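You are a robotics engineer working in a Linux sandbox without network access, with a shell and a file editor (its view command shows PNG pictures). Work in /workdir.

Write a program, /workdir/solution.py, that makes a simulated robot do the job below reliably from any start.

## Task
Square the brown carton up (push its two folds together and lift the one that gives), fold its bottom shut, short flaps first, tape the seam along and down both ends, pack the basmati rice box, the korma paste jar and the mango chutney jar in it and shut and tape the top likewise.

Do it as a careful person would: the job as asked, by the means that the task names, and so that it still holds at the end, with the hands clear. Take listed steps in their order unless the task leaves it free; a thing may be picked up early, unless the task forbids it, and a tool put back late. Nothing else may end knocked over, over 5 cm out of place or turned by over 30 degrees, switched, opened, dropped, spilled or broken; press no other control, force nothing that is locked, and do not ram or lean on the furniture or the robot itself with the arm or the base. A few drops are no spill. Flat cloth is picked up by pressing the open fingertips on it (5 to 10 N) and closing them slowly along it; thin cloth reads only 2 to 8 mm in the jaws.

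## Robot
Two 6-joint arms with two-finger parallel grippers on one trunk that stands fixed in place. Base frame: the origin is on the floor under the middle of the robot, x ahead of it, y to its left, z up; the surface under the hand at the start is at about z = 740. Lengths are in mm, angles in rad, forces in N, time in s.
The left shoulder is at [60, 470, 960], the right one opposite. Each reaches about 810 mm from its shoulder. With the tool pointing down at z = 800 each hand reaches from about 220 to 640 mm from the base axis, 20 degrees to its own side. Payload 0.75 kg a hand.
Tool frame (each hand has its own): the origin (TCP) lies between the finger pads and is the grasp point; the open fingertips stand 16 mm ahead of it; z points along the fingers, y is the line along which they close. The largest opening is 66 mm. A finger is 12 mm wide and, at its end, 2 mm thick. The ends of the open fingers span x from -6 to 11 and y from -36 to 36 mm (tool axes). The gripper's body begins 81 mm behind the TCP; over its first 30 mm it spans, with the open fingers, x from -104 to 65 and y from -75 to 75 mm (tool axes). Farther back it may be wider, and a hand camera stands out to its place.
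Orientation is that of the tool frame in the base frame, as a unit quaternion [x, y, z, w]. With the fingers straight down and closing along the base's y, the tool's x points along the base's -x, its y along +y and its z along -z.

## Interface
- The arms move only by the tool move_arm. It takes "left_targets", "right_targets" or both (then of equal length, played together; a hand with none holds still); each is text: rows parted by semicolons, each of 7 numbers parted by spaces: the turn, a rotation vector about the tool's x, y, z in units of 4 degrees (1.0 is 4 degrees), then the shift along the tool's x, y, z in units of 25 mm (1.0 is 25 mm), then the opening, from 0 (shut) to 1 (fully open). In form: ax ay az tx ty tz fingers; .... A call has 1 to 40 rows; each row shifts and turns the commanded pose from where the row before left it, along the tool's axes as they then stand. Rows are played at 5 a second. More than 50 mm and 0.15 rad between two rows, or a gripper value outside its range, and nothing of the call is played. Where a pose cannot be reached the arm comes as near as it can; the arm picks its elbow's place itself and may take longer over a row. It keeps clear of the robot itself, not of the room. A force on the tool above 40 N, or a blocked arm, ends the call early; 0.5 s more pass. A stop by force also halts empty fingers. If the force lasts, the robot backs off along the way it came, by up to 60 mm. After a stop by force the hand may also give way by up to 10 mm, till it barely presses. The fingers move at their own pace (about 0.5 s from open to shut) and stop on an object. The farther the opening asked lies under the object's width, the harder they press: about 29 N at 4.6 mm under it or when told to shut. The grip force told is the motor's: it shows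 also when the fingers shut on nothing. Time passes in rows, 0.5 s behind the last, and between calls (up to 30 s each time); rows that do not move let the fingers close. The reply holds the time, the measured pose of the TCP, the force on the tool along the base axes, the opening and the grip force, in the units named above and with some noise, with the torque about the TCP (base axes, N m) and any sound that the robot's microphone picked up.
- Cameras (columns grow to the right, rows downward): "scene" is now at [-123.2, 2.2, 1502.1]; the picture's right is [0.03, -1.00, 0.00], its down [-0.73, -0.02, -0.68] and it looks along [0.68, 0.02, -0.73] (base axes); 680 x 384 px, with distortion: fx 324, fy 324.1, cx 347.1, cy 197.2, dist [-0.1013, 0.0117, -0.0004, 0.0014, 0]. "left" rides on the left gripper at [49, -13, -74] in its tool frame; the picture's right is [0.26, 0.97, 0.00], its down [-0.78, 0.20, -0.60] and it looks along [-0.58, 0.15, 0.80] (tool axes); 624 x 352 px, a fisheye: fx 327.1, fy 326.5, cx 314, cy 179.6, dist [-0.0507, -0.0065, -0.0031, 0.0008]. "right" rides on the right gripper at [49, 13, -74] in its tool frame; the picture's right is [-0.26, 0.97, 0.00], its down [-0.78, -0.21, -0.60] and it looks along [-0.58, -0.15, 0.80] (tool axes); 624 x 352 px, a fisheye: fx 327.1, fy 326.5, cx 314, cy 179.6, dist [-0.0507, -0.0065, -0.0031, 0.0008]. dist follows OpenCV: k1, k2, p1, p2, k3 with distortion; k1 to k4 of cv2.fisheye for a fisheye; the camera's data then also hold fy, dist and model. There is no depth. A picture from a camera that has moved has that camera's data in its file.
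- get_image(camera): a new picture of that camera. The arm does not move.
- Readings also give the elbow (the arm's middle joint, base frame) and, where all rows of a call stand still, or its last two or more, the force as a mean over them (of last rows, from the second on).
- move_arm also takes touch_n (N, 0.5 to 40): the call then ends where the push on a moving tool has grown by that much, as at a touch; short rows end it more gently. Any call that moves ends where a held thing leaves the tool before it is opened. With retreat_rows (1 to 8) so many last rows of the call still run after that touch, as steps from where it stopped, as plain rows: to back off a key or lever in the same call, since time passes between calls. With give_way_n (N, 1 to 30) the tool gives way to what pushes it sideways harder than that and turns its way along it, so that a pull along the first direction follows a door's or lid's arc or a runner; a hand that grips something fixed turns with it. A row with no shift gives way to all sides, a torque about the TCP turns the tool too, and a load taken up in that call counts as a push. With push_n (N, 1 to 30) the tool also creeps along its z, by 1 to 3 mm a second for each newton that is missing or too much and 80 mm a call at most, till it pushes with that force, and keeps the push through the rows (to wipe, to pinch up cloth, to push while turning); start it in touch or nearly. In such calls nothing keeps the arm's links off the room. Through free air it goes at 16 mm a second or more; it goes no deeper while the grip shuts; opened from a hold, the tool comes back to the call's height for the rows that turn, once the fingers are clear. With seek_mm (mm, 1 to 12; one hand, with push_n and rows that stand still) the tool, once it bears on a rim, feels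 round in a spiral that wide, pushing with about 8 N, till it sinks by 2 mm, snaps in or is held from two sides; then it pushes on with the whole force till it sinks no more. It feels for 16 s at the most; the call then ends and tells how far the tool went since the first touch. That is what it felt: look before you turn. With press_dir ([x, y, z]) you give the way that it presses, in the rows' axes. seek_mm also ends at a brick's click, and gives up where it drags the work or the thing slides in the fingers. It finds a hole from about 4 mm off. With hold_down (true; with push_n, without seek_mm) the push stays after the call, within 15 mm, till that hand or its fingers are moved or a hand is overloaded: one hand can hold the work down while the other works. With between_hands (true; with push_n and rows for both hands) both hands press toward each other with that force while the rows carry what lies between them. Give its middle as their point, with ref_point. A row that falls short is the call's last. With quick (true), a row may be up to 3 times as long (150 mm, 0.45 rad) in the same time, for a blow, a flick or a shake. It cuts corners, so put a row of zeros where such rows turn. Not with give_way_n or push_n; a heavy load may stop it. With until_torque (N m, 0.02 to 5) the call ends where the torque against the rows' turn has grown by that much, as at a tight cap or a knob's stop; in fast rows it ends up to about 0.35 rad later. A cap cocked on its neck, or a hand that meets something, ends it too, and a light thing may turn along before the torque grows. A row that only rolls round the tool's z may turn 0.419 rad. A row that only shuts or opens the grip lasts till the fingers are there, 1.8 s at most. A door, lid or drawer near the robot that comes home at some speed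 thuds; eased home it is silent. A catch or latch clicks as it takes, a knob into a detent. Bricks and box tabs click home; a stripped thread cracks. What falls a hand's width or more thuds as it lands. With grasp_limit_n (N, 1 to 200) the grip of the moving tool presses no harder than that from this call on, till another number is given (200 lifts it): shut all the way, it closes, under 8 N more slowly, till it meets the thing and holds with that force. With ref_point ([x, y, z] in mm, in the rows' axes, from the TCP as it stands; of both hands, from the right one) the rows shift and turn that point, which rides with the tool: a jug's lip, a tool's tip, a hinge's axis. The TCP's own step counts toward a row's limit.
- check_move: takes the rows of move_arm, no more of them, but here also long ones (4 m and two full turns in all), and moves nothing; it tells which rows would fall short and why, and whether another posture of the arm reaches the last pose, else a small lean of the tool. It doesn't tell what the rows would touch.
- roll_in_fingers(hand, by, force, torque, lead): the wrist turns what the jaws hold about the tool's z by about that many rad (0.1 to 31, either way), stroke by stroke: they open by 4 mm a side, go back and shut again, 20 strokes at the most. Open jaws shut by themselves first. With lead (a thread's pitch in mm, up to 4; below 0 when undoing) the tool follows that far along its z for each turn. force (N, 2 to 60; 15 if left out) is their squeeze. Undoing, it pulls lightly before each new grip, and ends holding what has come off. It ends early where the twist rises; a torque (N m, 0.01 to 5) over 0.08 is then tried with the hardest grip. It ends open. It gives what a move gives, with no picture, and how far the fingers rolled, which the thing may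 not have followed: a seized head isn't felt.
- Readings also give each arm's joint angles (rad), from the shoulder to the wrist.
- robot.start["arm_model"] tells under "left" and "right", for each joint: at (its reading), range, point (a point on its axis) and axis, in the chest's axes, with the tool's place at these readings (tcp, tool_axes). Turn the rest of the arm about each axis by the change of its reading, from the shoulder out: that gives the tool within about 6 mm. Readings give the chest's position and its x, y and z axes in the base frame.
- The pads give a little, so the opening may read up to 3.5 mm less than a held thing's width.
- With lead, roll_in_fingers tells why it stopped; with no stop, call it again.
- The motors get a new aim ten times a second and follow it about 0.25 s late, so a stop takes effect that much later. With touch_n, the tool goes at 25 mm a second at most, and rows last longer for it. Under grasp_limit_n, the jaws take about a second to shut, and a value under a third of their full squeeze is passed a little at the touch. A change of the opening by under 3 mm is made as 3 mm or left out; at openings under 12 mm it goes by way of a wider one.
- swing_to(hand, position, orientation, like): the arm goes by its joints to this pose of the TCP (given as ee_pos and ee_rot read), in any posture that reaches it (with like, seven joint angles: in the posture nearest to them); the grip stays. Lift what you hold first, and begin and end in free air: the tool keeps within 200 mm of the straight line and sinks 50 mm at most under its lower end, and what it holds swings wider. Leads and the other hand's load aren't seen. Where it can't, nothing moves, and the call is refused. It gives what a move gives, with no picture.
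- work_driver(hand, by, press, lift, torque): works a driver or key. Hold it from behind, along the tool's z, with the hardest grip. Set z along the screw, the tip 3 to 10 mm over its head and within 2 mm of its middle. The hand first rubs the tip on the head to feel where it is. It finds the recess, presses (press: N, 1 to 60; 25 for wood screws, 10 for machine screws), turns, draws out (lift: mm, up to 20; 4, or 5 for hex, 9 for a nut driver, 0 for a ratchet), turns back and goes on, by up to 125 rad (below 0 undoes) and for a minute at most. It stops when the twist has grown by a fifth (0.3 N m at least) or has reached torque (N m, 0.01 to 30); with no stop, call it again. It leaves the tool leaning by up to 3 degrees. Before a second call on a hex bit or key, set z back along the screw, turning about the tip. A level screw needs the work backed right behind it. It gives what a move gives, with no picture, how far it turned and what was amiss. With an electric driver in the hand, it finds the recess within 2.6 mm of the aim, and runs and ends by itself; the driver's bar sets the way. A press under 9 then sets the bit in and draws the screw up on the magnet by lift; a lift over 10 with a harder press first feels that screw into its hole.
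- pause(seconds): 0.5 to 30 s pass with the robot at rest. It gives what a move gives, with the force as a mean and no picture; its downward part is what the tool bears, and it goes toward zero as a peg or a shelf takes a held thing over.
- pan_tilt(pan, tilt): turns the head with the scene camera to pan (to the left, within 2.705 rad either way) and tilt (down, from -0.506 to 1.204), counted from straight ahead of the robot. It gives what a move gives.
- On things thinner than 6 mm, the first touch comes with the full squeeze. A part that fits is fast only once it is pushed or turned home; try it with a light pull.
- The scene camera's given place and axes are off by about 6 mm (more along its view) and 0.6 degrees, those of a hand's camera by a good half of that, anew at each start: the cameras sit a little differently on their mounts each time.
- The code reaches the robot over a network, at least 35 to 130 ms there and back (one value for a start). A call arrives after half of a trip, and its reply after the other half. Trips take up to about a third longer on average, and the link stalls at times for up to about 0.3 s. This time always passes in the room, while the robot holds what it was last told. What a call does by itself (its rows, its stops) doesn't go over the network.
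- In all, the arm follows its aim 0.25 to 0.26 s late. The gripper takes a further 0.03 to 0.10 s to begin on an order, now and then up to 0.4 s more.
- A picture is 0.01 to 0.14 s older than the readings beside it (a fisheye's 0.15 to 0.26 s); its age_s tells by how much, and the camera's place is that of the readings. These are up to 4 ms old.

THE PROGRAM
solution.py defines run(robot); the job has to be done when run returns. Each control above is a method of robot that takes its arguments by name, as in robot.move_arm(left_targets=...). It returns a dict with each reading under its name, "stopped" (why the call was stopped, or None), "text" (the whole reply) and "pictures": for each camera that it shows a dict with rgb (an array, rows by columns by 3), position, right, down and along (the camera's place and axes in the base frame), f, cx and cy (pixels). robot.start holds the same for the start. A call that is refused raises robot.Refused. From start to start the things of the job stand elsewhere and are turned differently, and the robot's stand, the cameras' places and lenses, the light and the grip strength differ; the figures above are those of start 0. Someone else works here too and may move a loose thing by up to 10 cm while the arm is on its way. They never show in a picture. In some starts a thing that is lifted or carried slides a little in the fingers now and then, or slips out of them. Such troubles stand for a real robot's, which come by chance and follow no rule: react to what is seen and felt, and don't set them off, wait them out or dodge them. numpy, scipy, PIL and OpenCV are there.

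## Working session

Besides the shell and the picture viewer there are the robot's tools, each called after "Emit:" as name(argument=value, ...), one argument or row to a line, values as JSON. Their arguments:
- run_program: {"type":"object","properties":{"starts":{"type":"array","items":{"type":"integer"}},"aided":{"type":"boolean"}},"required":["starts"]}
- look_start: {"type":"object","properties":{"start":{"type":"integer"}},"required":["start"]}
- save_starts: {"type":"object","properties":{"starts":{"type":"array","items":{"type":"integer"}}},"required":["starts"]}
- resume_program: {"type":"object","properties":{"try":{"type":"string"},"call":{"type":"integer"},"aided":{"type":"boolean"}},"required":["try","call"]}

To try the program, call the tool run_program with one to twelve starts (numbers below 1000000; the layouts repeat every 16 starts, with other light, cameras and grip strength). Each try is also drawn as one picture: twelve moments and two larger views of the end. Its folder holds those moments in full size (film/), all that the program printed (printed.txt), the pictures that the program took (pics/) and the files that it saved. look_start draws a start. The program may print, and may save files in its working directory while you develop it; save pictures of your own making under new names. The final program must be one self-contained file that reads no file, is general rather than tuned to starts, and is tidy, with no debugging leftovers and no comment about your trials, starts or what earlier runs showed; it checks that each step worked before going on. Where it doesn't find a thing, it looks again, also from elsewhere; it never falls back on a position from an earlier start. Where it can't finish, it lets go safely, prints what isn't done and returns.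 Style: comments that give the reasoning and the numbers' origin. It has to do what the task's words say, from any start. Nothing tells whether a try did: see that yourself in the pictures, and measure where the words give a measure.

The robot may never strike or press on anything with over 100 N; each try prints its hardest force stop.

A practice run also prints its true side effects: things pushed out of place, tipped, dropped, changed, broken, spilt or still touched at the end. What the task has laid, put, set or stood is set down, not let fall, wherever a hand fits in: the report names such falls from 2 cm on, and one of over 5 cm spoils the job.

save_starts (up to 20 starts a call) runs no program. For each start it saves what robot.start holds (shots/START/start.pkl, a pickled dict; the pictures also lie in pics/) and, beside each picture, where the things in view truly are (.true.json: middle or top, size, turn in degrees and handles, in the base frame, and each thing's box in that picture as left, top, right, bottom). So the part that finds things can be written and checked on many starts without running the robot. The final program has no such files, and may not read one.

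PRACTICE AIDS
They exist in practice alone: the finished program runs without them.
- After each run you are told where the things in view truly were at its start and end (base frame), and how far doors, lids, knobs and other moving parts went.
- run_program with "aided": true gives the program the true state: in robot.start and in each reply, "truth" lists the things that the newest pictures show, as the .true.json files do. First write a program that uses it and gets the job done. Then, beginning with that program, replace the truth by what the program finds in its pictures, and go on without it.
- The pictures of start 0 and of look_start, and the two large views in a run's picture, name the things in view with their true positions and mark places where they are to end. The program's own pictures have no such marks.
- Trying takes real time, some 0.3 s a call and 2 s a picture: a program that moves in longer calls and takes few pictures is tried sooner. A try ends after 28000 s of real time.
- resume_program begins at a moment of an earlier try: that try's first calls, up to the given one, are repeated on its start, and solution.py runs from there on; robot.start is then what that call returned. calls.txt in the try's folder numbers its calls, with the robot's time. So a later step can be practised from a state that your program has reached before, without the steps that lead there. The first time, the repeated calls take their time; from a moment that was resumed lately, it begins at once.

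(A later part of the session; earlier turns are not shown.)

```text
truly, at the start (base frame, mm): brown carton middle [416.0, -123.0, 742.0], turned -95.0 degrees; basmati rice box middle [576.0, 154.0, 773.0], turned -12.0 degrees; brown carton inside top [372.0, -120.0, 818.0], turned -95.0 degrees; korma paste jar middle [304.0, 58.0, 773.0], turned 22.0 degrees; mango chutney jar middle [403.0, 205.0, 773.0], turned -109.0 degrees; lid middle [403.0, 205.0, 802.0], turned -109.0 degrees; lid middle [304.0, 58.0, 802.0], turned 22.0 degrees; brown carton front bottom flap middle [328.0, -116.0, 742.0], turned to 0.0 degrees (shut 90.0, open 0.0); brown carton left bottom flap middle [335.0, -81.0, 748.0], turned to 0.0 degrees (shut 90.0, open 0.0); brown carton back bottom flap middle [314.0, -265.0, 751.0], turned to 0.0 degrees (shut 90.0, open 0.0); brown carton left wall middle [419.0, -89.0, 748.0], turned to 2.0 degrees (shut 90.0, open 0.0); brown carton back wall middle [403.0, -273.0, 751.0], turned to 178.0 degrees (shut 90.0, open 0.0); brown carton left top flap middle [504.0, -96.0, 748.0], turned to 0.0 degrees (shut 90.0, open 0.0); brown carton front top flap middle [504.0, -131.0, 742.0], turned to 0.0 degrees (shut 90.0, open 0.0); brown carton back top flap middle [491.0, -281.0, 751.0], turned to 0.0 degrees (shut 90.0, open 0.0); gold star middle [395.0, 345.0, 777.0], turned -90.0 degrees
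truly, at the end (base frame, mm): brown carton middle [392.0, 11.0, 792.0], turned -30.0 degrees; red tape gun middle [335.0, -569.0, 767.0], turned 100.0 degrees; wooden bead middle [330.0, 468.0, 752.0], turned 90.0 degrees; wooden bead middle [330.0, 406.0, 752.0], turned 90.0 degrees; wooden bead middle [330.0, 530.0, 752.0], turned 90.0 degrees; wooden bead middle [392.0, 437.0, 752.0], turned 90.0 degrees; wooden bead middle [392.0, 499.0, 752.0], turned 90.0 degrees; gold star middle [395.0, 345.0, 777.0], turned -90.0 degrees; white candle middle [482.0, 463.0, 773.0], turned 90.0 degrees; red candle middle [482.0, 508.0, 773.0], turned 90.0 degrees; white candle middle [482.0, 418.0, 773.0], turned 90.0 degrees; red candle middle [482.0, 373.0, 773.0], turned 90.0 degrees; red candle middle [527.0, 463.0, 773.0], turned 90.0 degrees; red candle middle [527.0, 508.0, 773.0], turned 90.0 degrees; white candle middle [527.0, 418.0, 773.0], turned 90.0 degrees; candle holder middle [505.0, 440.0, 748.0], turned -90.0 degrees
truly, parts that move: brown carton front bottom flap turns from 90 (shut) to 0 (open) degrees: 0 at the start, 0 to 90.6 on the way, 90 at the end; brown carton left bottom flap turns from 90 (shut) to 0 (open) degrees: 0 at the start, 0 to 149.7 on the way, 90 at the end; brown carton back bottom flap turns from 90 (shut) to 0 (open) degrees: 0 at the start, -2.5 to 90.6 on the way, 90 at the end; brown carton left wall turns from 90 (shut) to 0 (open) degrees: 2 at the start, 2 to 135 on the way, 87.5 at the end; brown carton back wall turns from 90 (shut) to 0 (open) degrees: 178 at the start, 45 to 178 on the way, 92.5 at the end; brown carton left top flap turns from 90 (shut) to 0 (open) degrees: 0 at the start, -75.7 to 110.4 on the way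, 90 at the end; brown carton front top flap turns from 90 (shut) to 0 (open) degrees: 0 at the start, -73.9 to 90.3 on the way, 90.3 at the end; brown carton back top flap turns from 90 (shut) to 0 (open) degrees: 0 at the start, -76.7 to 90.4 on the way, 90.2 at the end

start 165: the program ran to its end; ended at 1160 s after 532 calls; force stops 0; side effects: none; picture: runs/174_start165/film.png
truly, at the start (base frame, mm): basmati rice box middle [664.0, 201.0, 773.0], turned -175.0 degrees; brown carton inside top [435.0, -70.0, 818.0], turned -108.0 degrees; korma paste jar middle [383.0, 107.0, 773.0], turned -79.0 degrees; mango chutney jar middle [548.0, 132.0, 773.0], turned 138.0 degrees; lid middle [383.0, 107.0, 802.0], turned -79.0 degrees; brown carton back bottom flap middle [347.0, -200.0, 751.0], turned to 0.0 degrees (shut 90.0, open 0.0); brown carton front bottom flap middle [393.0, -57.0, 742.0], turned to 0.0 degrees (shut 90.0, open 0.0); brown carton left bottom flap middle [407.0, -25.0, 748.0], turned to 0.0 degrees (shut 90.0, open 0.0); brown carton back wall middle [432.0, -227.0, 751.0], turned to 178.0 degrees (shut 90.0, open 0.0); brown carton left wall middle [488.0, -50.0, 748.0], turned to 2.0 degrees (shut 90.0, open 0.0); lid middle [548.0, 132.0, 802.0], turned 138.0 degrees; brown carton back top flap middle [517.0, -253.0, 751.0], turned to 0.0 degrees (shut 90.0, open 0.0); brown carton front top flap middle [562.0, -111.0, 742.0], turned to 0.0 degrees (shut 90.0, open 0.0); brown carton left top flap middle [569.0, -76.0, 748.0], turned to 0.0 degrees (shut 90.0, open 0.0); gold star middle [495.0, 345.0, 777.0], turned -90.0 degrees; wooden bead middle [430.0, 406.0, 752.0], turned 90.0 degrees
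truly, at the end (base frame, mm): brown carton middle [395.0, 9.0, 792.0], turned -32.0 degrees; wooden bead middle [430.0, 468.0, 752.0], turned 90.0 degrees; wooden bead middle [430.0, 406.0, 752.0], turned 90.0 degrees; wooden bead middle [430.0, 530.0, 752.0], turned 90.0 degrees; wooden bead middle [492.0, 437.0, 752.0], turned 90.0 degrees; wooden bead middle [492.0, 499.0, 752.0], turned 90.0 degrees; gold star middle [495.0, 345.0, 777.0], turned -90.0 degrees; red tape gun middle [509.0, -512.0, 769.0], turned 27.0 degrees; white candle middle [582.0, 463.0, 773.0], turned 90.0 degrees; red candle middle [582.0, 508.0, 773.0], turned 90.0 degrees; white candle middle [582.0, 418.0, 773.0], turned 90.0 degrees; red candle middle [582.0, 373.0, 773.0], turned 90.0 degrees; red candle middle [627.0, 463.0, 773.0], turned 90.0 degrees; candle holder middle [605.0, 440.0, 748.0], turned -90.0 degrees; red candle middle [627.0, 508.0, 773.0], turned 90.0 degrees; white candle middle [627.0, 418.0, 773.0], turned 90.0 degrees
truly, parts that move: brown carton back bottom flap turns from 90 (shut) to 0 (open) degrees: 0 at the start, -4 to 90.3 on the way, 90 at the end; brown carton front bottom flap turns from 90 (shut) to 0 (open) degrees: 0 at the start, -0.3 to 90.3 on the way, 90 at the end; brown carton left bottom flap turns from 90 (shut) to 0 (open) degrees: 0 at the start, 0 to 150 on the way, 89.8 at the end; brown carton back wall turns from 90 (shut) to 0 (open) degrees: 178 at the start, 45 to 178 on the way, 92.6 at the end; brown carton left wall turns from 90 (shut) to 0 (open) degrees: 2 at the start, 2 to 135 on the way, 87.4 at the end; brown carton back top flap turns from 90 (shut) to 0 (open) degrees: 0 at the start, -80 to 90.4 on the way,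 90.2 at the end; brown carton front top flap turns from 90 (shut) to 0 (open) degrees: 0 at the start, -62.3 to 90.3 on the way, 90.3 at the end; brown carton left top flap turns from 90 (shut) to 0 (open) degrees: 0 at the start, -72.5 to 108.7 on the way, 90 at the end

start 166: the program ran to its end; ended at 1054 s after 474 calls; force stops 0; side effects: none; picture: runs/174_start166/film.png
truly, at the start (base frame, mm): brown carton middle [445.0, -205.0, 742.0], turned -90.0 degrees; basmati rice box middle [490.0, -28.0, 773.0], turned -100.0 degrees; brown carton inside top [400.0, -205.0, 818.0], turned -90.0 degrees; korma paste jar middle [604.0, 99.0, 773.0], turned 142.0 degrees; mango chutney jar middle [493.0, 167.0, 773.0], turned 62.0 degrees; lid middle [493.0, 167.0, 802.0], turned 62.0 degrees; gold star middle [445.0, 245.0, 777.0], turned -90.0 degrees; lid middle [604.0, 99.0, 802.0], turned 142.0 degrees; wooden bead middle [380.0, 306.0, 752.0], turned 90.0 degrees; brown carton left bottom flap middle [360.0, -170.0, 748.0], turned to 0.0 degrees (shut 90.0, open 0.0); brown carton front bottom flap middle [356.0, -205.0, 742.0], turned to 0.0 degrees (shut 90.0, open 0.0); red candle middle [532.0, 273.0, 773.0], turned 90.0 degrees; brown carton left wall middle [445.0, -170.0, 748.0], turned to 2.0 degrees (shut 90.0, open 0.0); wooden bead middle [442.0, 337.0, 752.0], turned 90.0 degrees; white candle middle [577.0, 273.0, 773.0], turned 90.0 degrees; white candle middle [532.0, 318.0, 773.0], turned 90.0 degrees
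truly, at the end (base frame, mm): brown carton middle [387.0, 16.0, 792.0], turned -31.0 degrees; wooden bead middle [380.0, 430.0, 752.0], turned 90.0 degrees; wooden bead middle [380.0, 368.0, 752.0], turned 90.0 degrees; wooden bead middle [442.0, 399.0, 752.0], turned 90.0 degrees; wooden bead middle [380.0, 306.0, 752.0], turned 90.0 degrees; wooden bead middle [442.0, 337.0, 752.0], turned 90.0 degrees; red tape gun middle [455.0, -616.0, 769.0], turned 11.0 degrees; red candle middle [532.0, 408.0, 773.0], turned 90.0 degrees; red tree stand middle [485.0, 610.0, 855.0], turned -90.0 degrees; white candle middle [532.0, 363.0, 773.0], turned 90.0 degrees; gold star middle [445.0, 245.0, 777.0], turned -90.0 degrees; white candle middle [532.0, 318.0, 773.0], turned 90.0 degrees; red candle middle [577.0, 408.0, 773.0], turned 90.0 degrees; red candle middle [577.0, 363.0, 773.0], turned 90.0 degrees; red candle middle [532.0, 273.0, 773.0], turned 90.0 degrees; candle holder middle [555.0, 340.0, 748.0], turned -90.0 degrees
truly, parts that move: brown carton left bottom flap turns from 90 (shut) to 0 (open) degrees: 0 at the start, 0 to 150 on the way, 89.8 at the end; brown carton front bottom flap turns from 90 (shut) to 0 (open) degrees: 0 at the start, 0 to 90.3 on the way, 90 at the end; brown carton left wall turns from 90 (shut) to 0 (open) degrees: 2 at the start, 2 to 135 on the way, 87.5 at the end; brown carton back bottom flap turns from 90 (shut) to 0 (open) degrees: 0 at the start, -2.8 to 90.3 on the way, 90 at the end; brown carton back wall turns from 90 (shut) to 0 (open) degrees: 178 at the start, 45 to 178 on the way, 92.5 at the end; brown carton left top flap turns from 90 (shut) to 0 (open) degrees: 0 at the start, -72.4 to 111 on the way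, 90 at the end; brown carton front top flap turns from 90 (shut) to 0 (open) degrees: 0 at the start, -77.2 to 90.3 on the way, 90.3 at the end; brown carton back top flap turns from 90 (shut) to 0 (open) degrees: 0 at the start, -78.5 to 90.4 on the way, 90.2 at the end

start 167: the program ran to its end; ended at 1077 s after 491 calls; force stops 1, the hardest at 52 N; side effects: none; picture: runs/174_start167/film.png
truly, at the start (base frame, mm): brown carton middle [395.0, -205.0, 742.0], turned -90.0 degrees; basmati rice box middle [560.0, 41.0, 773.0], turned 42.0 degrees; brown carton inside top [350.0, -205.0, 818.0], turned -90.0 degrees; korma paste jar middle [353.0, 42.0, 773.0], turned 1.0 degrees; mango chutney jar middle [447.0, 156.0, 773.0], turned -149.0 degrees; lid middle [353.0, 42.0, 802.0], turned 1.0 degrees; lid middle [447.0, 156.0, 802.0], turned -149.0 degrees; brown carton left wall middle [395.0, -170.0, 748.0], turned to 2.0 degrees (shut 90.0, open 0.0); brown carton left bottom flap middle [310.0, -170.0, 748.0], turned to 0.0 degrees (shut 90.0, open 0.0); brown carton front bottom flap middle [306.0, -205.0, 742.0], turned to 0.0 degrees (shut 90.0, open 0.0); brown carton left top flap middle [480.0, -170.0, 748.0], turned to 0.0 degrees (shut 90.0, open 0.0); brown carton front top flap middle [484.0, -205.0, 742.0], turned to 0.0 degrees (shut 90.0, open 0.0); brown carton back wall middle [395.0, -355.0, 751.0], turned to 178.0 degrees (shut 90.0, open 0.0); gold star middle [395.0, 245.0, 777.0], turned -90.0 degrees; brown carton back bottom flap middle [306.0, -355.0, 751.0], turned to 0.0 degrees (shut 90.0, open 0.0); brown carton back top flap middle [484.0, -355.0, 751.0], turned to 0.0 degrees (shut 90.0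, open 0.0)
truly, at the end (base frame, mm): brown carton middle [391.0, 27.0, 792.0], turned -31.0 degrees; wooden bead middle [330.0, 430.0, 752.0], turned 90.0 degrees; wooden bead middle [330.0, 368.0, 752.0], turned 90.0 degrees; wooden bead middle [392.0, 399.0, 752.0], turned 90.0 degrees; wooden bead middle [392.0, 337.0, 752.0], turned 90.0 degrees; red candle middle [482.0, 408.0, 773.0], turned 90.0 degrees; red tape gun middle [406.0, -612.0, 769.0], turned 4.0 degrees; wooden bead middle [330.0, 306.0, 752.0], turned 90.0 degrees; red tree stand middle [435.0, 610.0, 855.0], turned -90.0 degrees; white candle middle [482.0, 363.0, 773.0], turned 90.0 degrees; red candle middle [527.0, 408.0, 773.0], turned 90.0 degrees; white candle middle [482.0, 318.0, 773.0], turned 90.0 degrees; gold star middle [395.0, 245.0, 777.0], turned -90.0 degrees; red candle middle [527.0, 363.0, 773.0], turned 90.0 degrees; red candle middle [482.0, 273.0, 773.0], turned 90.0 degrees; candle holder middle [505.0, 340.0, 748.0], turned -90.0 degrees
truly, parts that move: brown carton left wall turns from 90 (shut) to 0 (open) degrees: 2 at the start, 2 to 135 on the way, 89.5 at the end; brown carton left bottom flap turns from 90 (shut) to 0 (open) degrees: 0 at the start, 0 to 150.2 on the way, 89.7 at the end; brown carton front bottom flap turns from 90 (shut) to 0 (open) degrees: 0 at the start, -0.1 to 90.5 on the way, 90 at the end; brown carton left top flap turns from 90 (shut) to 0 (open) degrees: 0 at the start, -72.9 to 111 on the way, 90 at the end; brown carton front top flap turns from 90 (shut) to 0 (open) degrees: 0 at the start, -74.7 to 90.4 on the way, 90.3 at the end; brown carton back wall turns from 90 (shut) to 0 (open) degrees: 178 at the start, 45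 to 178 on the way, 90.5 at the end; brown carton back bottom flap turns from 90 (shut) to 0 (open) degrees: 0 at the start, -2.7 to 90.5 on the way, 90 at the end; brown carton back top flap turns from 90 (shut) to 0 (open) degrees: 0 at the start, -77.3 to 90.7 on the way, 90.2 at the end

start 168: the program ran to its end; ended at 1086 s after 508 calls; force stops 0; side effects: none; picture: runs/174_start168/film.png
truly, at the start (base frame, mm): basmati rice box middle [599.0, 126.0, 773.0], turned 9.0 degrees; brown carton inside top [396.0, -111.0, 818.0], turned -117.0 degrees; korma paste jar middle [477.0, 81.0, 773.0], turned 10.0 degrees; mango chutney jar middle [314.0, 87.0, 773.0], turned -32.0 degrees; lid middle [314.0, 87.0, 802.0], turned -32.0 degrees; brown carton back bottom flap middle [288.0, -224.0, 751.0], turned to 0.0 degrees (shut 90.0, open 0.0); brown carton front bottom flap middle [357.0, -90.0, 742.0], turned to 0.0 degrees (shut 90.0, open 0.0); brown carton back wall middle [367.0, -264.0, 751.0], turned to 178.0 degrees (shut 90.0, open 0.0); brown carton left bottom flap middle [376.0, -61.0, 748.0], turned to 0.0 degrees (shut 90.0, open 0.0); lid middle [477.0, 81.0, 802.0], turned 10.0 degrees; brown carton left wall middle [452.0, -100.0, 748.0], turned to 2.0 degrees (shut 90.0, open 0.0); brown carton back top flap middle [446.0, -305.0, 751.0], turned to 0.0 degrees (shut 90.0, open 0.0); brown carton front top flap middle [515.0, -172.0, 742.0], turned to 0.0 degrees (shut 90.0, open 0.0); brown carton left top flap middle [527.0, -139.0, 748.0], turned to 0.0 degrees (shut 90.0, open 0.0); gold star middle [445.0, 295.0, 777.0], turned -90.0 degrees; wooden bead middle [380.0, 356.0, 752.0], turned 90.0 degrees
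truly, at the end (base frame, mm): brown carton middle [393.0, 22.0, 792.0], turned -33.0 degrees; wooden bead middle [380.0, 480.0, 752.0], turned 90.0 degrees; wooden bead middle [380.0, 418.0, 752.0], turned 90.0 degrees; wooden bead middle [380.0, 356.0, 752.0], turned 90.0 degrees; wooden bead middle [442.0, 449.0, 752.0], turned 90.0 degrees; red tape gun middle [445.0, -497.0, 769.0], turned 16.0 degrees; wooden bead middle [442.0, 387.0, 752.0], turned 90.0 degrees; gold star middle [445.0, 295.0, 777.0], turned -90.0 degrees; red candle middle [532.0, 458.0, 773.0], turned 90.0 degrees; white candle middle [532.0, 413.0, 773.0], turned 90.0 degrees; white candle middle [532.0, 368.0, 773.0], turned 90.0 degrees; red candle middle [532.0, 323.0, 773.0], turned 90.0 degrees; red candle middle [577.0, 458.0, 773.0], turned 90.0 degrees; red tree stand middle [485.0, 660.0, 855.0], turned -90.0 degrees; red candle middle [577.0, 413.0, 773.0], turned 90.0 degrees; candle holder middle [555.0, 390.0, 748.0], turned -90.0 degrees
truly, parts that move: brown carton back bottom flap turns from 90 (shut) to 0 (open) degrees: 0 at the start, -3.5 to 90.6 on the way, 90 at the end; brown carton front bottom flap turns from 90 (shut) to 0 (open) degrees: 0 at the start, -1.4 to 90.6 on the way, 90 at the end; brown carton back wall turns from 90 (shut) to 0 (open) degrees: 178 at the start, 45 to 178 on the way, 90.7 at the end; brown carton left bottom flap turns from 90 (shut) to 0 (open) degrees: 0 at the start, -1.2 to 150.9 on the way, 89.7 at the end; brown carton left wall turns from 90 (shut) to 0 (open) degrees: 2 at the start, 2 to 135 on the way, 89.3 at the end; brown carton back top flap turns from 90 (shut) to 0 (open) degrees: 0 at the start, -74.1 to 90.7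 on the way, 90.2 at the end; brown carton front top flap turns from 90 (shut) to 0 (open) degrees: 0 at the start, -75.9 to 90.3 on the way, 90.3 at the end; brown carton left top flap turns from 90 (shut) to 0 (open) degrees: 0 at the start, -70.5 to 109.3 on the way, 90 at the end

start 169: the program ran to its end; ended at 1097 s after 514 calls; force stops 0; side effects: none; picture: runs/174_start169/film.png
truly, at the start (base frame, mm): basmati rice box middle [588.0, 188.0, 773.0], turned -128.0 degrees; brown carton inside top [424.0, -82.0, 818.0], turned -109.0 degrees; korma paste jar middle [471.0, 199.0, 773.0], turned 116.0 degrees; mango chutney jar middle [387.0, 139.0, 773.0], turned -82.0 degrees; lid middle [387.0, 139.0, 802.0], turned -82.0 degrees; lid middle [471.0, 199.0, 802.0], turned 116.0 degrees; brown carton back bottom flap middle [333.0, -209.0, 751.0], turned to 0.0 degrees (shut 90.0, open 0.0); brown carton front bottom flap middle [382.0, -67.0, 742.0], turned to 0.0 degrees (shut 90.0, open 0.0); brown carton left bottom flap middle [398.0, -35.0, 748.0], turned to 0.0 degrees (shut 90.0, open 0.0); brown carton back wall middle [417.0, -238.0, 751.0], turned to 178.0 degrees (shut 90.0, open 0.0); brown carton left wall middle [478.0, -63.0, 748.0], turned to 2.0 degrees (shut 90.0, open 0.0); brown carton back top flap middle [501.0, -267.0, 751.0], turned to 0.0 degrees (shut 90.0, open 0.0); brown carton front top flap middle [550.0, -126.0, 742.0], turned to 0.0 degrees (shut 90.0, open 0.0); brown carton left top flap middle [558.0, -91.0, 748.0], turned to 0.0 degrees (shut 90.0, open 0.0); gold star middle [445.0, 395.0, 777.0], turned -90.0 degrees; wooden bead middle [380.0, 456.0, 752.0], turned 90.0 degrees
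truly, at the end (base frame, mm): brown carton middle [393.0, 18.0, 792.0], turned -30.0 degrees; wooden bead middle [380.0, 456.0, 752.0], turned 90.0 degrees; wooden bead middle [380.0, 518.0, 752.0], turned 90.0 degrees; gold star middle [445.0, 395.0, 777.0], turned -90.0 degrees; wooden bead middle [380.0, 580.0, 752.0], turned 90.0 degrees; wooden bead middle [442.0, 487.0, 752.0], turned 90.0 degrees; red tape gun middle [459.0, -449.0, 769.0], turned 15.0 degrees; wooden bead middle [442.0, 549.0, 752.0], turned 90.0 degrees; white candle middle [532.0, 468.0, 773.0], turned 90.0 degrees; white candle middle [532.0, 513.0, 773.0], turned 90.0 degrees; red candle middle [532.0, 423.0, 773.0], turned 90.0 degrees; red candle middle [532.0, 558.0, 773.0], turned 90.0 degrees; white candle middle [577.0, 468.0, 773.0], turned 90.0 degrees; red candle middle [577.0, 513.0, 773.0], turned 90.0 degrees; white candle middle [577.0, 423.0, 773.0], turned 90.0 degrees; candle holder middle [555.0, 490.0, 748.0], turned -90.0 degrees
truly, parts that move: brown carton back bottom flap turns from 90 (shut) to 0 (open) degrees: 0 at the start, -2.6 to 90.4 on the way, 90 at the end; brown carton front bottom flap turns from 90 (shut) to 0 (open) degrees: 0 at the start, -0.2 to 90.4 on the way, 90 at the end; brown carton left bottom flap turns from 90 (shut) to 0 (open) degrees: 0 at the start, 0 to 151 on the way, 89.9 at the end; brown carton back wall turns from 90 (shut) to 0 (open) degrees: 178 at the start, 45 to 178 on the way, 91.7 at the end; brown carton left wall turns from 90 (shut) to 0 (open) degrees: 2 at the start, 2 to 135 on the way, 88.3 at the end; brown carton back top flap turns from 90 (shut) to 0 (open) degrees: 0 at the start, -80.7 to 90.4 on the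 way, 90.2 at the end; brown carton front top flap turns from 90 (shut) to 0 (open) degrees: 0 at the start, -73.8 to 90.3 on the way, 90.3 at the end; brown carton left top flap turns from 90 (shut) to 0 (open) degrees: 0 at the start, -70.6 to 109.9 on the way, 90 at the end

start 170: the program ran to its end; ended at 1007 s after 444 calls; force stops 0; side effects: none; picture: runs/174_start170/film.png
truly, at the start (base frame, mm): brown carton middle [445.0, -55.0, 742.0], turned -90.0 degrees; basmati rice box middle [572.0, 280.0, 773.0], turned 40.0 degrees; brown carton inside top [400.0, -55.0, 818.0], turned -90.0 degrees; korma paste jar middle [610.0, 165.0, 773.0], turned 123.0 degrees; mango chutney jar middle [447.0, 241.0, 773.0], turned -113.0 degrees; lid middle [447.0, 241.0, 802.0], turned -113.0 degrees; brown carton front bottom flap middle [356.0, -55.0, 742.0], turned to 0.0 degrees (shut 90.0, open 0.0); brown carton back bottom flap middle [356.0, -205.0, 751.0], turned to 0.0 degrees (shut 90.0, open 0.0); brown carton left bottom flap middle [360.0, -20.0, 748.0], turned to 0.0 degrees (shut 90.0, open 0.0); brown carton back wall middle [445.0, -205.0, 751.0], turned to 178.0 degrees (shut 90.0, open 0.0); brown carton left wall middle [445.0, -20.0, 748.0], turned to 2.0 degrees (shut 90.0, open 0.0); gold star middle [445.0, 395.0, 777.0], turned -90.0 degrees; brown carton left top flap middle [530.0, -20.0, 748.0], turned to 0.0 degrees (shut 90.0, open 0.0); brown carton front top flap middle [534.0, -55.0, 742.0], turned to 0.0 degrees (shut 90.0, open 0.0); brown carton back top flap middle [534.0, -205.0, 751.0], turned to 0.0 degrees (shut 90.0, open 0.0); lid middle [610.0, 165.0, 802.0], turned 123.0 degrees
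truly, at the end (base frame, mm): brown carton middle [393.0, 14.0, 792.0], turned -32.0 degrees; wooden bead middle [380.0, 456.0, 752.0], turned 90.0 degrees; wooden bead middle [380.0, 518.0, 752.0], turned 90.0 degrees; gold star middle [445.0, 395.0, 777.0], turned -90.0 degrees; wooden bead middle [380.0, 580.0, 752.0], turned 90.0 degrees; wooden bead middle [442.0, 487.0, 752.0], turned 90.0 degrees; red tape gun middle [460.0, -466.0, 769.0], turned 11.0 degrees; wooden bead middle [442.0, 549.0, 752.0], turned 90.0 degrees; white candle middle [532.0, 468.0, 773.0], turned 90.0 degrees; white candle middle [532.0, 513.0, 773.0], turned 90.0 degrees; red candle middle [532.0, 423.0, 773.0], turned 90.0 degrees; red candle middle [532.0, 558.0, 773.0], turned 90.0 degrees; white candle middle [577.0, 468.0, 773.0], turned 90.0 degrees; red candle middle [577.0, 513.0, 773.0], turned 90.0 degrees; white candle middle [577.0, 423.0, 773.0], turned 90.0 degrees; candle holder middle [555.0, 490.0, 748.0], turned -90.0 degrees
truly, parts that move: brown carton front bottom flap turns from 90 (shut) to 0 (open) degrees: 0 at the start, -0.6 to 90.6 on the way, 90 at the end; brown carton back bottom flap turns from 90 (shut) to 0 (open) degrees: 0 at the start, -2.8 to 90.6 on the way, 90 at the end; brown carton left bottom flap turns from 90 (shut) to 0 (open) degrees: 0 at the start, 0 to 150 on the way, 89.9 at the end; brown carton back wall turns from 90 (shut) to 0 (open) degrees: 178 at the start, 45 to 178 on the way, 90.7 at the end; brown carton left wall turns from 90 (shut) to 0 (open) degrees: 2 at the start, 2 to 135 on the way, 89.3 at the end; brown carton left top flap turns from 90 (shut) to 0 (open) degrees: 0 at the start, -70.7 to 111 on the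 way, 90 at the end; brown carton front top flap turns from 90 (shut) to 0 (open) degrees: 0 at the start, -78.1 to 90.5 on the way, 90.3 at the end; brown carton back top flap turns from 90 (shut) to 0 (open) degrees: 0 at the start, -74.2 to 90.9 on the way, 90.2 at the end

start 171: the program ran to its end; ended at 1083 s after 505 calls; force stops 0; side effects: none; picture: runs/174_start171/film.png
truly, at the start (base frame, mm): brown carton middle [362.0, -162.0, 742.0], turned -69.0 degrees; basmati rice box middle [507.0, 96.0, 773.0], turned 36.0 degrees; brown carton inside top [320.0, -178.0, 818.0], turned -69.0 degrees; korma paste jar middle [386.0, 29.0, 773.0], turned -58.0 degrees; mango chutney jar middle [531.0, 242.0, 773.0], turned -148.0 degrees; lid middle [386.0, 29.0, 802.0], turned -58.0 degrees; lid middle [531.0, 242.0, 802.0], turned -148.0 degrees; gold star middle [445.0, 295.0, 777.0], turned -90.0 degrees; brown carton left wall middle [349.0, -129.0, 748.0], turned to 2.0 degrees (shut 90.0, open 0.0); brown carton left bottom flap middle [270.0, -159.0, 748.0], turned to 0.0 degrees (shut 90.0, open 0.0); brown carton front bottom flap middle [279.0, -194.0, 742.0], turned to 0.0 degrees (shut 90.0, open 0.0); brown carton left top flap middle [429.0, -99.0, 748.0], turned to 0.0 degrees (shut 90.0, open 0.0); wooden bead middle [380.0, 356.0, 752.0], turned 90.0 degrees; brown carton front top flap middle [445.0, -130.0, 742.0], turned to 0.0 degrees (shut 90.0, open 0.0); brown carton back wall middle [415.0, -302.0, 751.0], turned to 178.0 degrees (shut 90.0, open 0.0); red candle middle [532.0, 323.0, 773.0], turned 90.0 degrees
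truly, at the end (base frame, mm): brown carton middle [395.0, 16.0, 792.0], turned -31.0 degrees; wooden bead middle [380.0, 480.0, 752.0], turned 90.0 degrees; wooden bead middle [380.0, 418.0, 752.0], turned 90.0 degrees; wooden bead middle [380.0, 356.0, 752.0], turned 90.0 degrees; wooden bead middle [442.0, 449.0, 752.0], turned 90.0 degrees; wooden bead middle [442.0, 387.0, 752.0], turned 90.0 degrees; red tape gun middle [490.0, -541.0, 769.0], turned 0.0 degrees; gold star middle [445.0, 295.0, 777.0], turned -90.0 degrees; red candle middle [532.0, 458.0, 773.0], turned 90.0 degrees; white candle middle [532.0, 413.0, 773.0], turned 90.0 degrees; white candle middle [532.0, 368.0, 773.0], turned 90.0 degrees; red tree stand middle [485.0, 660.0, 855.0], turned -90.0 degrees; red candle middle [532.0, 323.0, 773.0], turned 90.0 degrees; red candle middle [577.0, 458.0, 773.0], turned 90.0 degrees; red candle middle [577.0, 413.0, 773.0], turned 90.0 degrees; candle holder middle [555.0, 390.0, 748.0], turned -90.0 degrees
truly, parts that move: brown carton left wall turns from 90 (shut) to 0 (open) degrees: 2 at the start, 2 to 135 on the way, 89.1 at the end; brown carton left bottom flap turns from 90 (shut) to 0 (open) degrees: 0 at the start, -0.4 to 150.1 on the way, 89.7 at the end; brown carton front bottom flap turns from 90 (shut) to 0 (open) degrees: 0 at the start, 0 to 90.5 on the way, 90 at the end; brown carton left top flap turns from 90 (shut) to 0 (open) degrees: 0 at the start, -71.8 to 110 on the way, 90 at the end; brown carton front top flap turns from 90 (shut) to 0 (open) degrees: 0 at the start, -74.8 to 90.4 on the way, 90.3 at the end; brown carton back wall turns from 90 (shut) to 0 (open) degrees: 178 at the start, 45 to 178 on the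 way, 90.9 at the end; brown carton back bottom flap turns from 90 (shut) to 0 (open) degrees: 0 at the start, -3 to 90.5 on the way, 90 at the end; brown carton back top flap turns from 90 (shut) to 0 (open) degrees: 0 at the start, -77.9 to 90.6 on the way, 90.2 at the end

start 172: the program ran to its end; ended at 1061 s after 485 calls; force stops 0; side effects: none; picture: runs/174_start172/film.png
truly, at the start (base frame, mm): brown carton middle [445.0, -205.0, 742.0], turned -90.0 degrees; basmati rice box middle [308.0, 101.0, 773.0], turned 82.0 degrees; brown carton inside top [400.0, -205.0, 818.0], turned -90.0 degrees; korma paste jar middle [505.0, 160.0, 773.0], turned 32.0 degrees; mango chutney jar middle [455.0, 0.0, 773.0], turned -84.0 degrees; brown carton left bottom flap middle [360.0, -170.0, 748.0], turned to 0.0 degrees (shut 90.0, open 0.0); brown carton front bottom flap middle [356.0, -205.0, 742.0], turned to 0.0 degrees (shut 90.0, open 0.0); brown carton left wall middle [445.0, -170.0, 748.0], turned to 2.0 degrees (shut 90.0, open 0.0); lid middle [455.0, 0.0, 802.0], turned -84.0 degrees; brown carton left top flap middle [530.0, -170.0, 748.0], turned to 0.0 degrees (shut 90.0, open 0.0); brown carton back bottom flap middle [356.0, -355.0, 751.0], turned to 0.0 degrees (shut 90.0, open 0.0); brown carton front top flap middle [534.0, -205.0, 742.0], turned to 0.0 degrees (shut 90.0, open 0.0); brown carton back wall middle [445.0, -355.0, 751.0], turned to 178.0 degrees (shut 90.0, open 0.0); lid middle [505.0, 160.0, 802.0], turned 32.0 degrees; brown carton back top flap middle [534.0, -355.0, 751.0], turned to 0.0 degrees (shut 90.0, open 0.0); gold star middle [445.0, 245.0, 777.0], turned -90.0 degrees
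truly, at the end (base frame, mm): brown carton middle [394.0, 14.0, 792.0], turned -32.0 degrees; wooden bead middle [380.0, 430.0, 752.0], turned 90.0 degrees; wooden bead middle [380.0, 368.0, 752.0], turned 90.0 degrees; wooden bead middle [442.0, 399.0, 752.0], turned 90.0 degrees; wooden bead middle [380.0, 306.0, 752.0], turned 90.0 degrees; wooden bead middle [442.0, 337.0, 752.0], turned 90.0 degrees; red tape gun middle [458.0, -622.0, 769.0], turned 15.0 degrees; red candle middle [532.0, 408.0, 773.0], turned 90.0 degrees; red tree stand middle [485.0, 610.0, 855.0], turned -90.0 degrees; white candle middle [532.0, 363.0, 773.0], turned 90.0 degrees; gold star middle [445.0, 245.0, 777.0], turned -90.0 degrees; white candle middle [532.0, 318.0, 773.0], turned 90.0 degrees; red candle middle [577.0, 408.0, 773.0], turned 90.0 degrees; red candle middle [577.0, 363.0, 773.0], turned 90.0 degrees; red candle middle [532.0, 273.0, 773.0], turned 90.0 degrees; candle holder middle [555.0, 340.0, 748.0], turned -90.0 degrees
truly, parts that move: brown carton left bottom flap turns from 90 (shut) to 0 (open) degrees: 0 at the start, 0 to 149.6 on the way, 89.8 at the end; brown carton front bottom flap turns from 90 (shut) to 0 (open) degrees: 0 at the start, -0.1 to 90.5 on the way, 90 at the end; brown carton left wall turns from 90 (shut) to 0 (open) degrees: 2 at the start, 2 to 135 on the way, 87.4 at the end; brown carton left top flap turns from 90 (shut) to 0 (open) degrees: 0 at the start, -74.3 to 110.7 on the way, 90 at the end; brown carton back bottom flap turns from 90 (shut) to 0 (open) degrees: 0 at the start, -3.3 to 90.5 on the way, 90 at the end; brown carton front top flap turns from 90 (shut) to 0 (open) degrees: 0 at the start, -63.8 to 90.3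 on the way, 90.3 at the end; brown carton back wall turns from 90 (shut) to 0 (open) degrees: 178 at the start, 45 to 178 on the way, 92.6 at the end; brown carton back top flap turns from 90 (shut) to 0 (open) degrees: 0 at the start, -81.4 to 90.4 on the way, 90.2 at the end
```

```bash
cd /workdir; ./st
```

```text
## 174_start158 1:calibrate 2:room 3:room 4:room 5:fetch 6:open_up 7:stand_up 8:short 9:long 10:tape 11:g 12:ok 13:tip_over 14:set_upright 15:splay 16:pack 17:pack 18:pack 19:top 20:tape 21:g 22:ok done 
## 174_start162 1:calibrate 2:room 3:room 4:fetch 5:fetch 6:open_up 7:stand_up 8:short 9:long 10:tape 11:g 12:ok 13:tip_over 14:tip_over 15:set_upright 16:set_upright 17:set_upright 18:set_upright 19:set_upright 20:set_upright 21:set_upright 22:set_upright 23:set_upright 
   [4] carton EYE-OFF [ -5.1 -13.2] -0.2
!! [267] the carton is not between the fingertips :: through:2245 < tip_over:2268
   [273] carton EYE-OFF [5.1 0.5] 1.0
   [276] carton_by_hands EYE-OFF [7.  0.2] 1.2
!! [289] row 2 (right hand): the held thing left the tool :: grip:317 < set_upright:2287
!! [300] the top flap is not in the jaws :: set_upright:2289
!! [312] row 6 (right hand): the held thing left the tool :: set_upright:2291
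!! [323] row 1 (right hand): the held thing left the tool :: grip:317 < set_upright:2287
!! [334] the top flap is not in the jaws :: set_upright:2289
!! [345] the top flap is not in the jaws :: set_upright:2289
!! [358] the top flap is not in the jaws :: set_upright:2289
!! [371] the top flap is not in the jaws :: set_upright:2289
!! END [377] GiveUp('too many tries at set upright') :: count:1368 < count:2438
## 174_start163 1:calibrate 2:room 3:fetch 4:open_up 5:stand_up 6:short 7:long 8:tape 9:g 10:ok 11:tip_over 12:set_upright 13:splay 14:pack 15:pack 16:pack 17:top 18:tape 19:g 20:ok done 
## 174_start164 1:calibrate 2:room 3:room 4:right_good 5:fetch 6:open_up 7:stand_up 8:short 9:long 10:tape 11:g 12:ok 13:tip_over 14:set_upright 15:splay 16:pack 17:pack 18:pack 19:top 20:tape 21:g 22:g 23:g 24:g 25:ok 26:g 27:g 28:g 29:g 30:g 31:g 32:g 33:g 34:g 
!! [67] the rice box is not under the hand :: good_under_hand:1171 < pick:1421 < make_room:1585
    >>[473] heard: thud
!! [473] row 3 (right hand): the held thing left the tool :: put_gun_back:2018 < tape:2208
!! [483] the tape gun is not under the hand :: gun_under_hand:1203 < take_gun:2001 < turn_gun_over:2032 < tidy_gun:2054
!! [493] the tape gun is not under the hand :: gun_under_hand:1203 < take_gun:2001 < turn_gun_over:2032 < tidy_gun:2054
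!! [503] the tape gun is not under the hand :: gun_under_hand:1203 < take_gun:2001 < turn_gun_over:2032 < tidy_gun:2054
!! [513] the tape gun is not under the hand :: gun_under_hand:1203 < take_gun:2001 < turn_gun_over:2032 < tidy_gun:2054
!! [529] the tape gun is not under the hand :: gun_under_hand:1203 < take_gun:2001 < turn_gun_over:2032 < tidy_gun:2054
!! [539] the tape gun is not under the hand :: gun_under_hand:1203 < take_gun:2001 < turn_gun_over:2032 < tidy_gun:2054
!! [549] the tape gun is not under the hand :: gun_under_hand:1203 < take_gun:2001 < turn_gun_over:2032 < tidy_gun:2054
!! [559] the tape gun is not under the hand :: gun_under_hand:1203 < take_gun:2001 < turn_gun_over:2032 < tidy_gun:2054
!! [569] the tape gun is not under the hand :: gun_under_hand:1203 < take_gun:2001 < turn_gun_over:2032 < tidy_gun:2054
!! [579] the tape gun is not under the hand :: gun_under_hand:1203 < take_gun:2001 < turn_gun_over:2032 < tidy_gun:2054
!! [589] the tape gun is not under the hand :: gun_under_hand:1203 < take_gun:2001 < turn_gun_over:2032 < tidy_gun:2054
!! [599] the tape gun is not under the hand :: gun_under_hand:1203 < take_gun:2001 < turn_gun_over:2032 < tidy_gun:2054
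!! END [605] GiveUp('too many tries at tidy gun') :: count:1368 < count:2438
## 174_start165 1:calibrate 2:room 3:room 4:room 5:fetch 6:fetch 7:fetch 8:open_up 9:stand_up 10:short 11:long 12:tape 13:g 14:ok 15:tip_over 16:set_upright 17:splay 18:pack 19:pack 20:pack 21:top 22:tape 23:g 24:ok done 
## 174_start166 1:calibrate 2:room 3:room 4:fetch 5:open_up 6:stand_up 7:short 8:long 9:tape 10:g 11:ok 12:tip_over 13:set_upright 14:splay 15:pack 16:pack 17:pack 18:top 19:tape 20:g 21:ok done 
## 174_start167 1:calibrate 2:room 3:room 4:room 5:right_good 6:fetch 7:open_up 8:stand_up 9:short 10:long 11:tape 12:g 13:ok 14:tip_over 15:set_upright 16:splay 17:pack 18:pack 19:pack 20:top 21:tape 22:g 23:ok done 
!! [103] row 2 (left hand):  52 N :: let_go:321 < put:1463 < make_room:1598
## 174_start168 1:calibrate 2:room 3:room 4:room 5:fetch 6:fetch 7:fetch 8:open_up 9:stand_up 10:short 11:long 12:tape 13:g 14:ok 15:tip_over 16:set_upright 17:splay 18:pack 19:pack 20:pack 21:top 22:tape 23:g 24:ok done 
## 174_start169 1:calibrate 2:room 3:room 4:fetch 5:room 6:fetch 7:fetch 8:open_up 9:stand_up 10:short 11:long 12:tape 13:g 14:ok 15:tip_over 16:set_upright 17:splay 18:pack 19:pack 20:pack 21:top 22:tape 23:g 24:ok done 
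## 174_start170 1:calibrate 2:room 3:fetch 4:open_up 5:stand_up 6:short 7:long 8:tape 9:g 10:ok 11:tip_over 12:set_upright 13:splay 14:pack 15:pack 16:pack 17:top 18:tape 19:g 20:ok done 
## 174_start171 1:calibrate 2:room 3:room 4:right_good 5:room 6:fetch 7:fetch 8:open_up 9:stand_up 10:short 11:long 12:tape 13:g 14:ok 15:tip_over 16:set_upright 17:splay 18:pack 19:pack 20:pack 21:top 22:tape 23:g 24:ok done 
!! [67] the rice box is not under the hand :: good_under_hand:1171 < pick:1421 < make_room:1585
## 174_start172 1:calibrate 2:room 3:room 4:fetch 5:open_up 6:stand_up 7:short 8:long 9:tape 10:g 11:ok 12:tip_over 13:set_upright 14:splay 15:pack 16:pack 17:pack 18:top 19:tape 20:g 21:ok done 
```

```bash
cd /workdir && W=180 ./sl 162 13 17 | grep -v "^ \[[0-9]*\] [lr] \[\(29\|30\)[0-9] -\?4[67]" | head -64; grep -h "flaps \[52 72" runs/174*/log.txt | sed 's/.*err/err/'
```

```text
== 13 tip_over @261 t=560 real 676
 [263] l [170 66 1011] e[-1 4 -6] F[0 9 -1] | r [358 -257 1012] e[-3 -4 -5] F[-8 -4 -2] | (357,-65) 60 lw=89 rbf=92
 [264] l [199 -42 862] e[-1 2 -4] F[0 -2 4] | r [449 -190 863] e[0 -2 -3] F[1 1 3] | (357,-65) 60 lw=89 rbf=92
 [265] carton_by_hands 0.3s: bottom up [354.5 -62.2] psi 60.6 sh 90 flaps [90 90 90 90 0 0 0 0] | err [3.8 1.1] 0.6 true sh 89 [91 92 90 90 0 0 1 0] tilt 0
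 [266] l [213 -62 856] e[-21 1 -10] F[-8 16 4] | r [429 -189 852] e[13 -20 -14] F[18 1 -4] | (353,-71) 61 ftf=2 lw=89 rbf=92
 [267] l [268 3 934] e[-2 1 -17] F[2 -13 -2] | r [451 -108 943] e[-1 -4 -9] F[-12 -7 -1] | (323,-139) 57 lw=89
tip_over: the carton is not between the fingertips
!! [267] the carton is not between the fingertips :: through:2245 < tip_over:2268
 [269] l [269 2 1019] e[-2 0 -21] F[1 -2 -4] | (323,-139) 57 lw=89
 [270] r [452 -104 1015] e[0 0 -25] F[2 1 -4] | (323,-139) 57 lw=89
-- @272
 carton score 685.85
 [273] carton 1.3s: bottom up [319.3 -135.6] psi 58.4 sh 90 flaps [90 90 90 90 0 0 0 0] | err [5.1 0.5] 1.0 true upright sh 89 [91 92 90 90 0 0 1 0] tilt 0 EYE-OFF
== 14 tip_over @272 t=585 real 702
 [274] l [144 1 1008] e[-1 3 -9] F[0 9 -1] | r [310 -324 1013] e[-3 -3 -4] F[-6 -2 0] | (323,-139) 57 lw=89
 [275] l [164 -109 861] e[-1 2 -5] F[0 -2 5] | r [409 -267 864] e[0 -2 -3] F[1 -1 4] | (323,-139) 57 lw=89
 [276] carton_by_hands 0.3s: bottom up [317.4 -135. ] psi 58.6 sh 90 flaps [90 90 90 90 0 0 0 0] | err [7. 0.2] 1.2 true upright sh 89 [91 92 90 90 0 0 1 0] tilt 0 EYE-OFF
 [277] l [171 -130 855] e[-27 1 -11] F[-6 21 4] | r [385 -260 856] e[11 -15 -10] F[17 -1 -4] | (311,-141) 59 t1 lw=89 rtf=3
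 [278] l [214 -70 926] e[-23 -3 -26] F[-4 -14 -2] | r [426 -200 944] e[12 -19 -7] F[-3 -7 -1] | (352,-103) 57 t38 lw=89 rtf=3
 [279] l [261 13 886] e[-13 -1 -5] F[-4 2 4] | r [470 -123 886] e[20 -23 -5] F[6 -3 4] | (337,-94) 56 t1 lw=89 rtf=3
 [280] l [237 38 880] e[-1 2 -13] F[3 -10 -5] | r [483 -124 884] e[-2 -1 -9] F[-13 -7 0] | (331,-89) 56 lw=89
 [281] l [196 138 962] e[0 -1 -8] F[2 -8 -1] | r [400 -192 956] e[0 1 -14] F[11 5 -1] | (331,-89) 56 lw=89
-- @283
 carton score 425.37
 [284] carton 0.5s: on its side [373.4 -25.6] psi 56.6 sh 90 flaps [90 90 90 90 0 0 0 0] | err [0.2 76.2] 0.6 true lying sh 89 [90 91 90 90 1 2 1 0] tilt 0 EYE-OFF
== 15 set_upright @283 t=617 real 735
 [285] r [284 -162 999] e[-1 -2 -1] F[0 1 4] w65.6 | (331,-89) 56 lw=89
 [286] r [287 -156 910] e[-1 0 -2] F[1 0 4] w65.6 | (331,-89) 56 lw=89
 [287] carton_by_hands 0.3s: on its side [372.7 -25.2] psi 56.6 sh 90 flaps [90 90 90 90 0 0 0 0] | err [0.9 76.1] 0.6 true lying sh 89 [90 91 90 90 1 2 1 0] tilt 0 EYE-OFF
 [288] r [311 -120 894] e[-3 -4 -6] F[-5 -6 2] w65.7 | (332,-86) 56 lw=89
 >>[289] stopped in row 2 (right hand): the held thing left the tool; the commanded pose is now the measured one
 [289] r [314 -117 897] e[0 -1 -3] F[0 -1 -2] | (350,-63) 54 lw=89
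set_upright: stopped in row 2 (right hand): the held thing left the tool; the commanded pose is now the measured one
!! [289] stopped in row 2 (right hand): the held thing left the tool; the commanded pose is now the measured one :: play:292 < glide:306 < grip:317 < set_upright:2287
 [292] r [313 -117 1032] e[-1 0 -8] F[0 2 -7] | (350,-63) 54 lw=89
-- @294
 carton score 530.52
 [295] carton 1.3s: on its side [394.5 -1.1] psi 53.8 sh 90 flaps [90 90 90 90 0 0 0 0] | err [0.2 76.1] -0.3 true lying sh 89 [90 91 90 90 1 1 1 0] tilt 0 EYE-OFF
== 16 set_upright @294 t=632 real 749
 [296] r [300 -132 997] e[1 -1 -3] F[1 -1 4] w66.0 | (350,-63) 54 lw=89
 [297] r [303 -127 910] e[0 0 -2] F[0 2 4] w66.0 | (350,-63) 54 lw=89
 [298] carton_by_hands 0.2s: on its side [393.3 -1.1] psi 53.4 sh 90 flaps [90 90 90 90 0 0 0 0] | err [0.8 75.4] -0.8 true lying sh 89 [90 91 90 90 1 1 1 0] tilt 0 EYE-OFF
 [299] r [329 -92 894] e[-2 -4 -6] F[-5 -6 1] w66.0 | (352,-60) 54 lw=89
 [300] r [331 -88 899] e[0 0 -1] F[1 0 2] | (368,-37) 54 lw=89
set_upright: the top flap is not in the jaws
!! [300] the top flap is not in the jaws :: set_upright:2289
 [303] r [330 -89 1023] e[-1 -1 -17] F[0 2 -6] | (368,-37) 54 lw=89
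-- @305
 carton score 528.25
 [306] carton 1.4s: on its side [411.6 25.4] psi 54.2 sh 90 flaps [90 90 90 90 0 0 0 0] | err [1.2 76. ] 0.1 true lying sh 89 [90 91 90 90 1 1 1 0] tilt 0 EYE-OFF
== 17 set_upright @305 t=647 real 763
 [307] r [317 -107 998] e[-1 -2 -2] F[1 0 3] w65.6 | (368,-37) 54 lw=89
 [308] r [321 -101 910] e[1 0 -2] F[2 1 3] w65.6 | (368,-37) 54 lw=89
 [309] carton_by_hands 0.2s: on its side [411.6 24.8] psi 54.1 sh 90 flaps [90 90 90 90 0 0 0 0] | err [0.4 75.4] -0.0 true lying sh 89 [90 91 90 90 1 1 1 0] tilt 0 EYE-OFF
 [310] r [346 -66 893] e[-2 -4 -7] F[-5 -6 2] w65.7 | (369,-34) 54 lw=89
 [311] r [349 -62 903] e[1 0 3] F[-3 -3 9] w8.6 | (383,-14) 54 lw=89
 >>[312] stopped in row 6 (right hand): the held thing left the tool; the commanded pose is now the measured one
 [312] r [320 -107 892] e[-19 -27 -123] F[0 1 1] | (390,-6) 55 lw=89
set_upright: stopped in row 6 (right hand): the held thing left the tool; the commanded pose is now the measured one
!! [312] stopped in row 6 (right hand): the held thing left the tool; the commanded pose is now the measured one :: play:292 < glide:306 < set_upright:2291
 [315] r [320 -108 1031] e[-1 -1 -9] F[1 1 -6] | (390,-6) 55 lw=89
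-- @317
 carton score 505.04
 [318] carton 1.4s: on its side [431.5 57.4] psi 55.0 sh 90 flaps [90 90 90 90 0 0 0 0] | err [2.2 75.7] 0.1 true lying sh 89 [90 90 90 90 1 1 1 0] tilt 0 EYE-OFF
err [2.3 3.2] -1.4 true  sh 87 [49 74  0 -1 -1  0  4  0] tilt 0
err [7.4 3.1] -0.2 true  sh 87 [43 75 -1  0  0  0  2  0] tilt 0
err [3.3 8.1] 0.1 true  sh 88 [50 75  0 -1 -1  0  4  1] tilt 0
err [7.8 5.8] -0.6 true  sh 87 [51 72  0 -1 -1  0  4  0] tilt 0
err [4.8 8.5] 0.1 true  sh 87 [54 71  0 -1  0  0  3  1] tilt 0
err [-2.   4.9] -0.9 true  sh 87 [52 74  0 -1 -1  0  4  0] tilt 0
err [-3.   3.4] -0.8 true  sh 87 [49 73  0 -1 -1  0  3  0] tilt 0
err [3.7 1.3] 0.9 true  sh 87 [48 77 -1 -1 -1  0  2  0] tilt 0
err [-2.1  1.5] -1.4 true  sh 87 [50 76  0 -1 -1  0  3  0] tilt 0
err [1.8 2.2] -0.7 true  sh 87 [53 73  0 -1 -1  0  3  0] tilt 0
err [2.5 0.5] -1.2 true  sh 87 [49 74  0 -1 -1  0  3  0] tilt 0
err [1.7 6. ] -0.8 true  sh 87 [52 72  0  0  0  0  3  0] tilt 0
```

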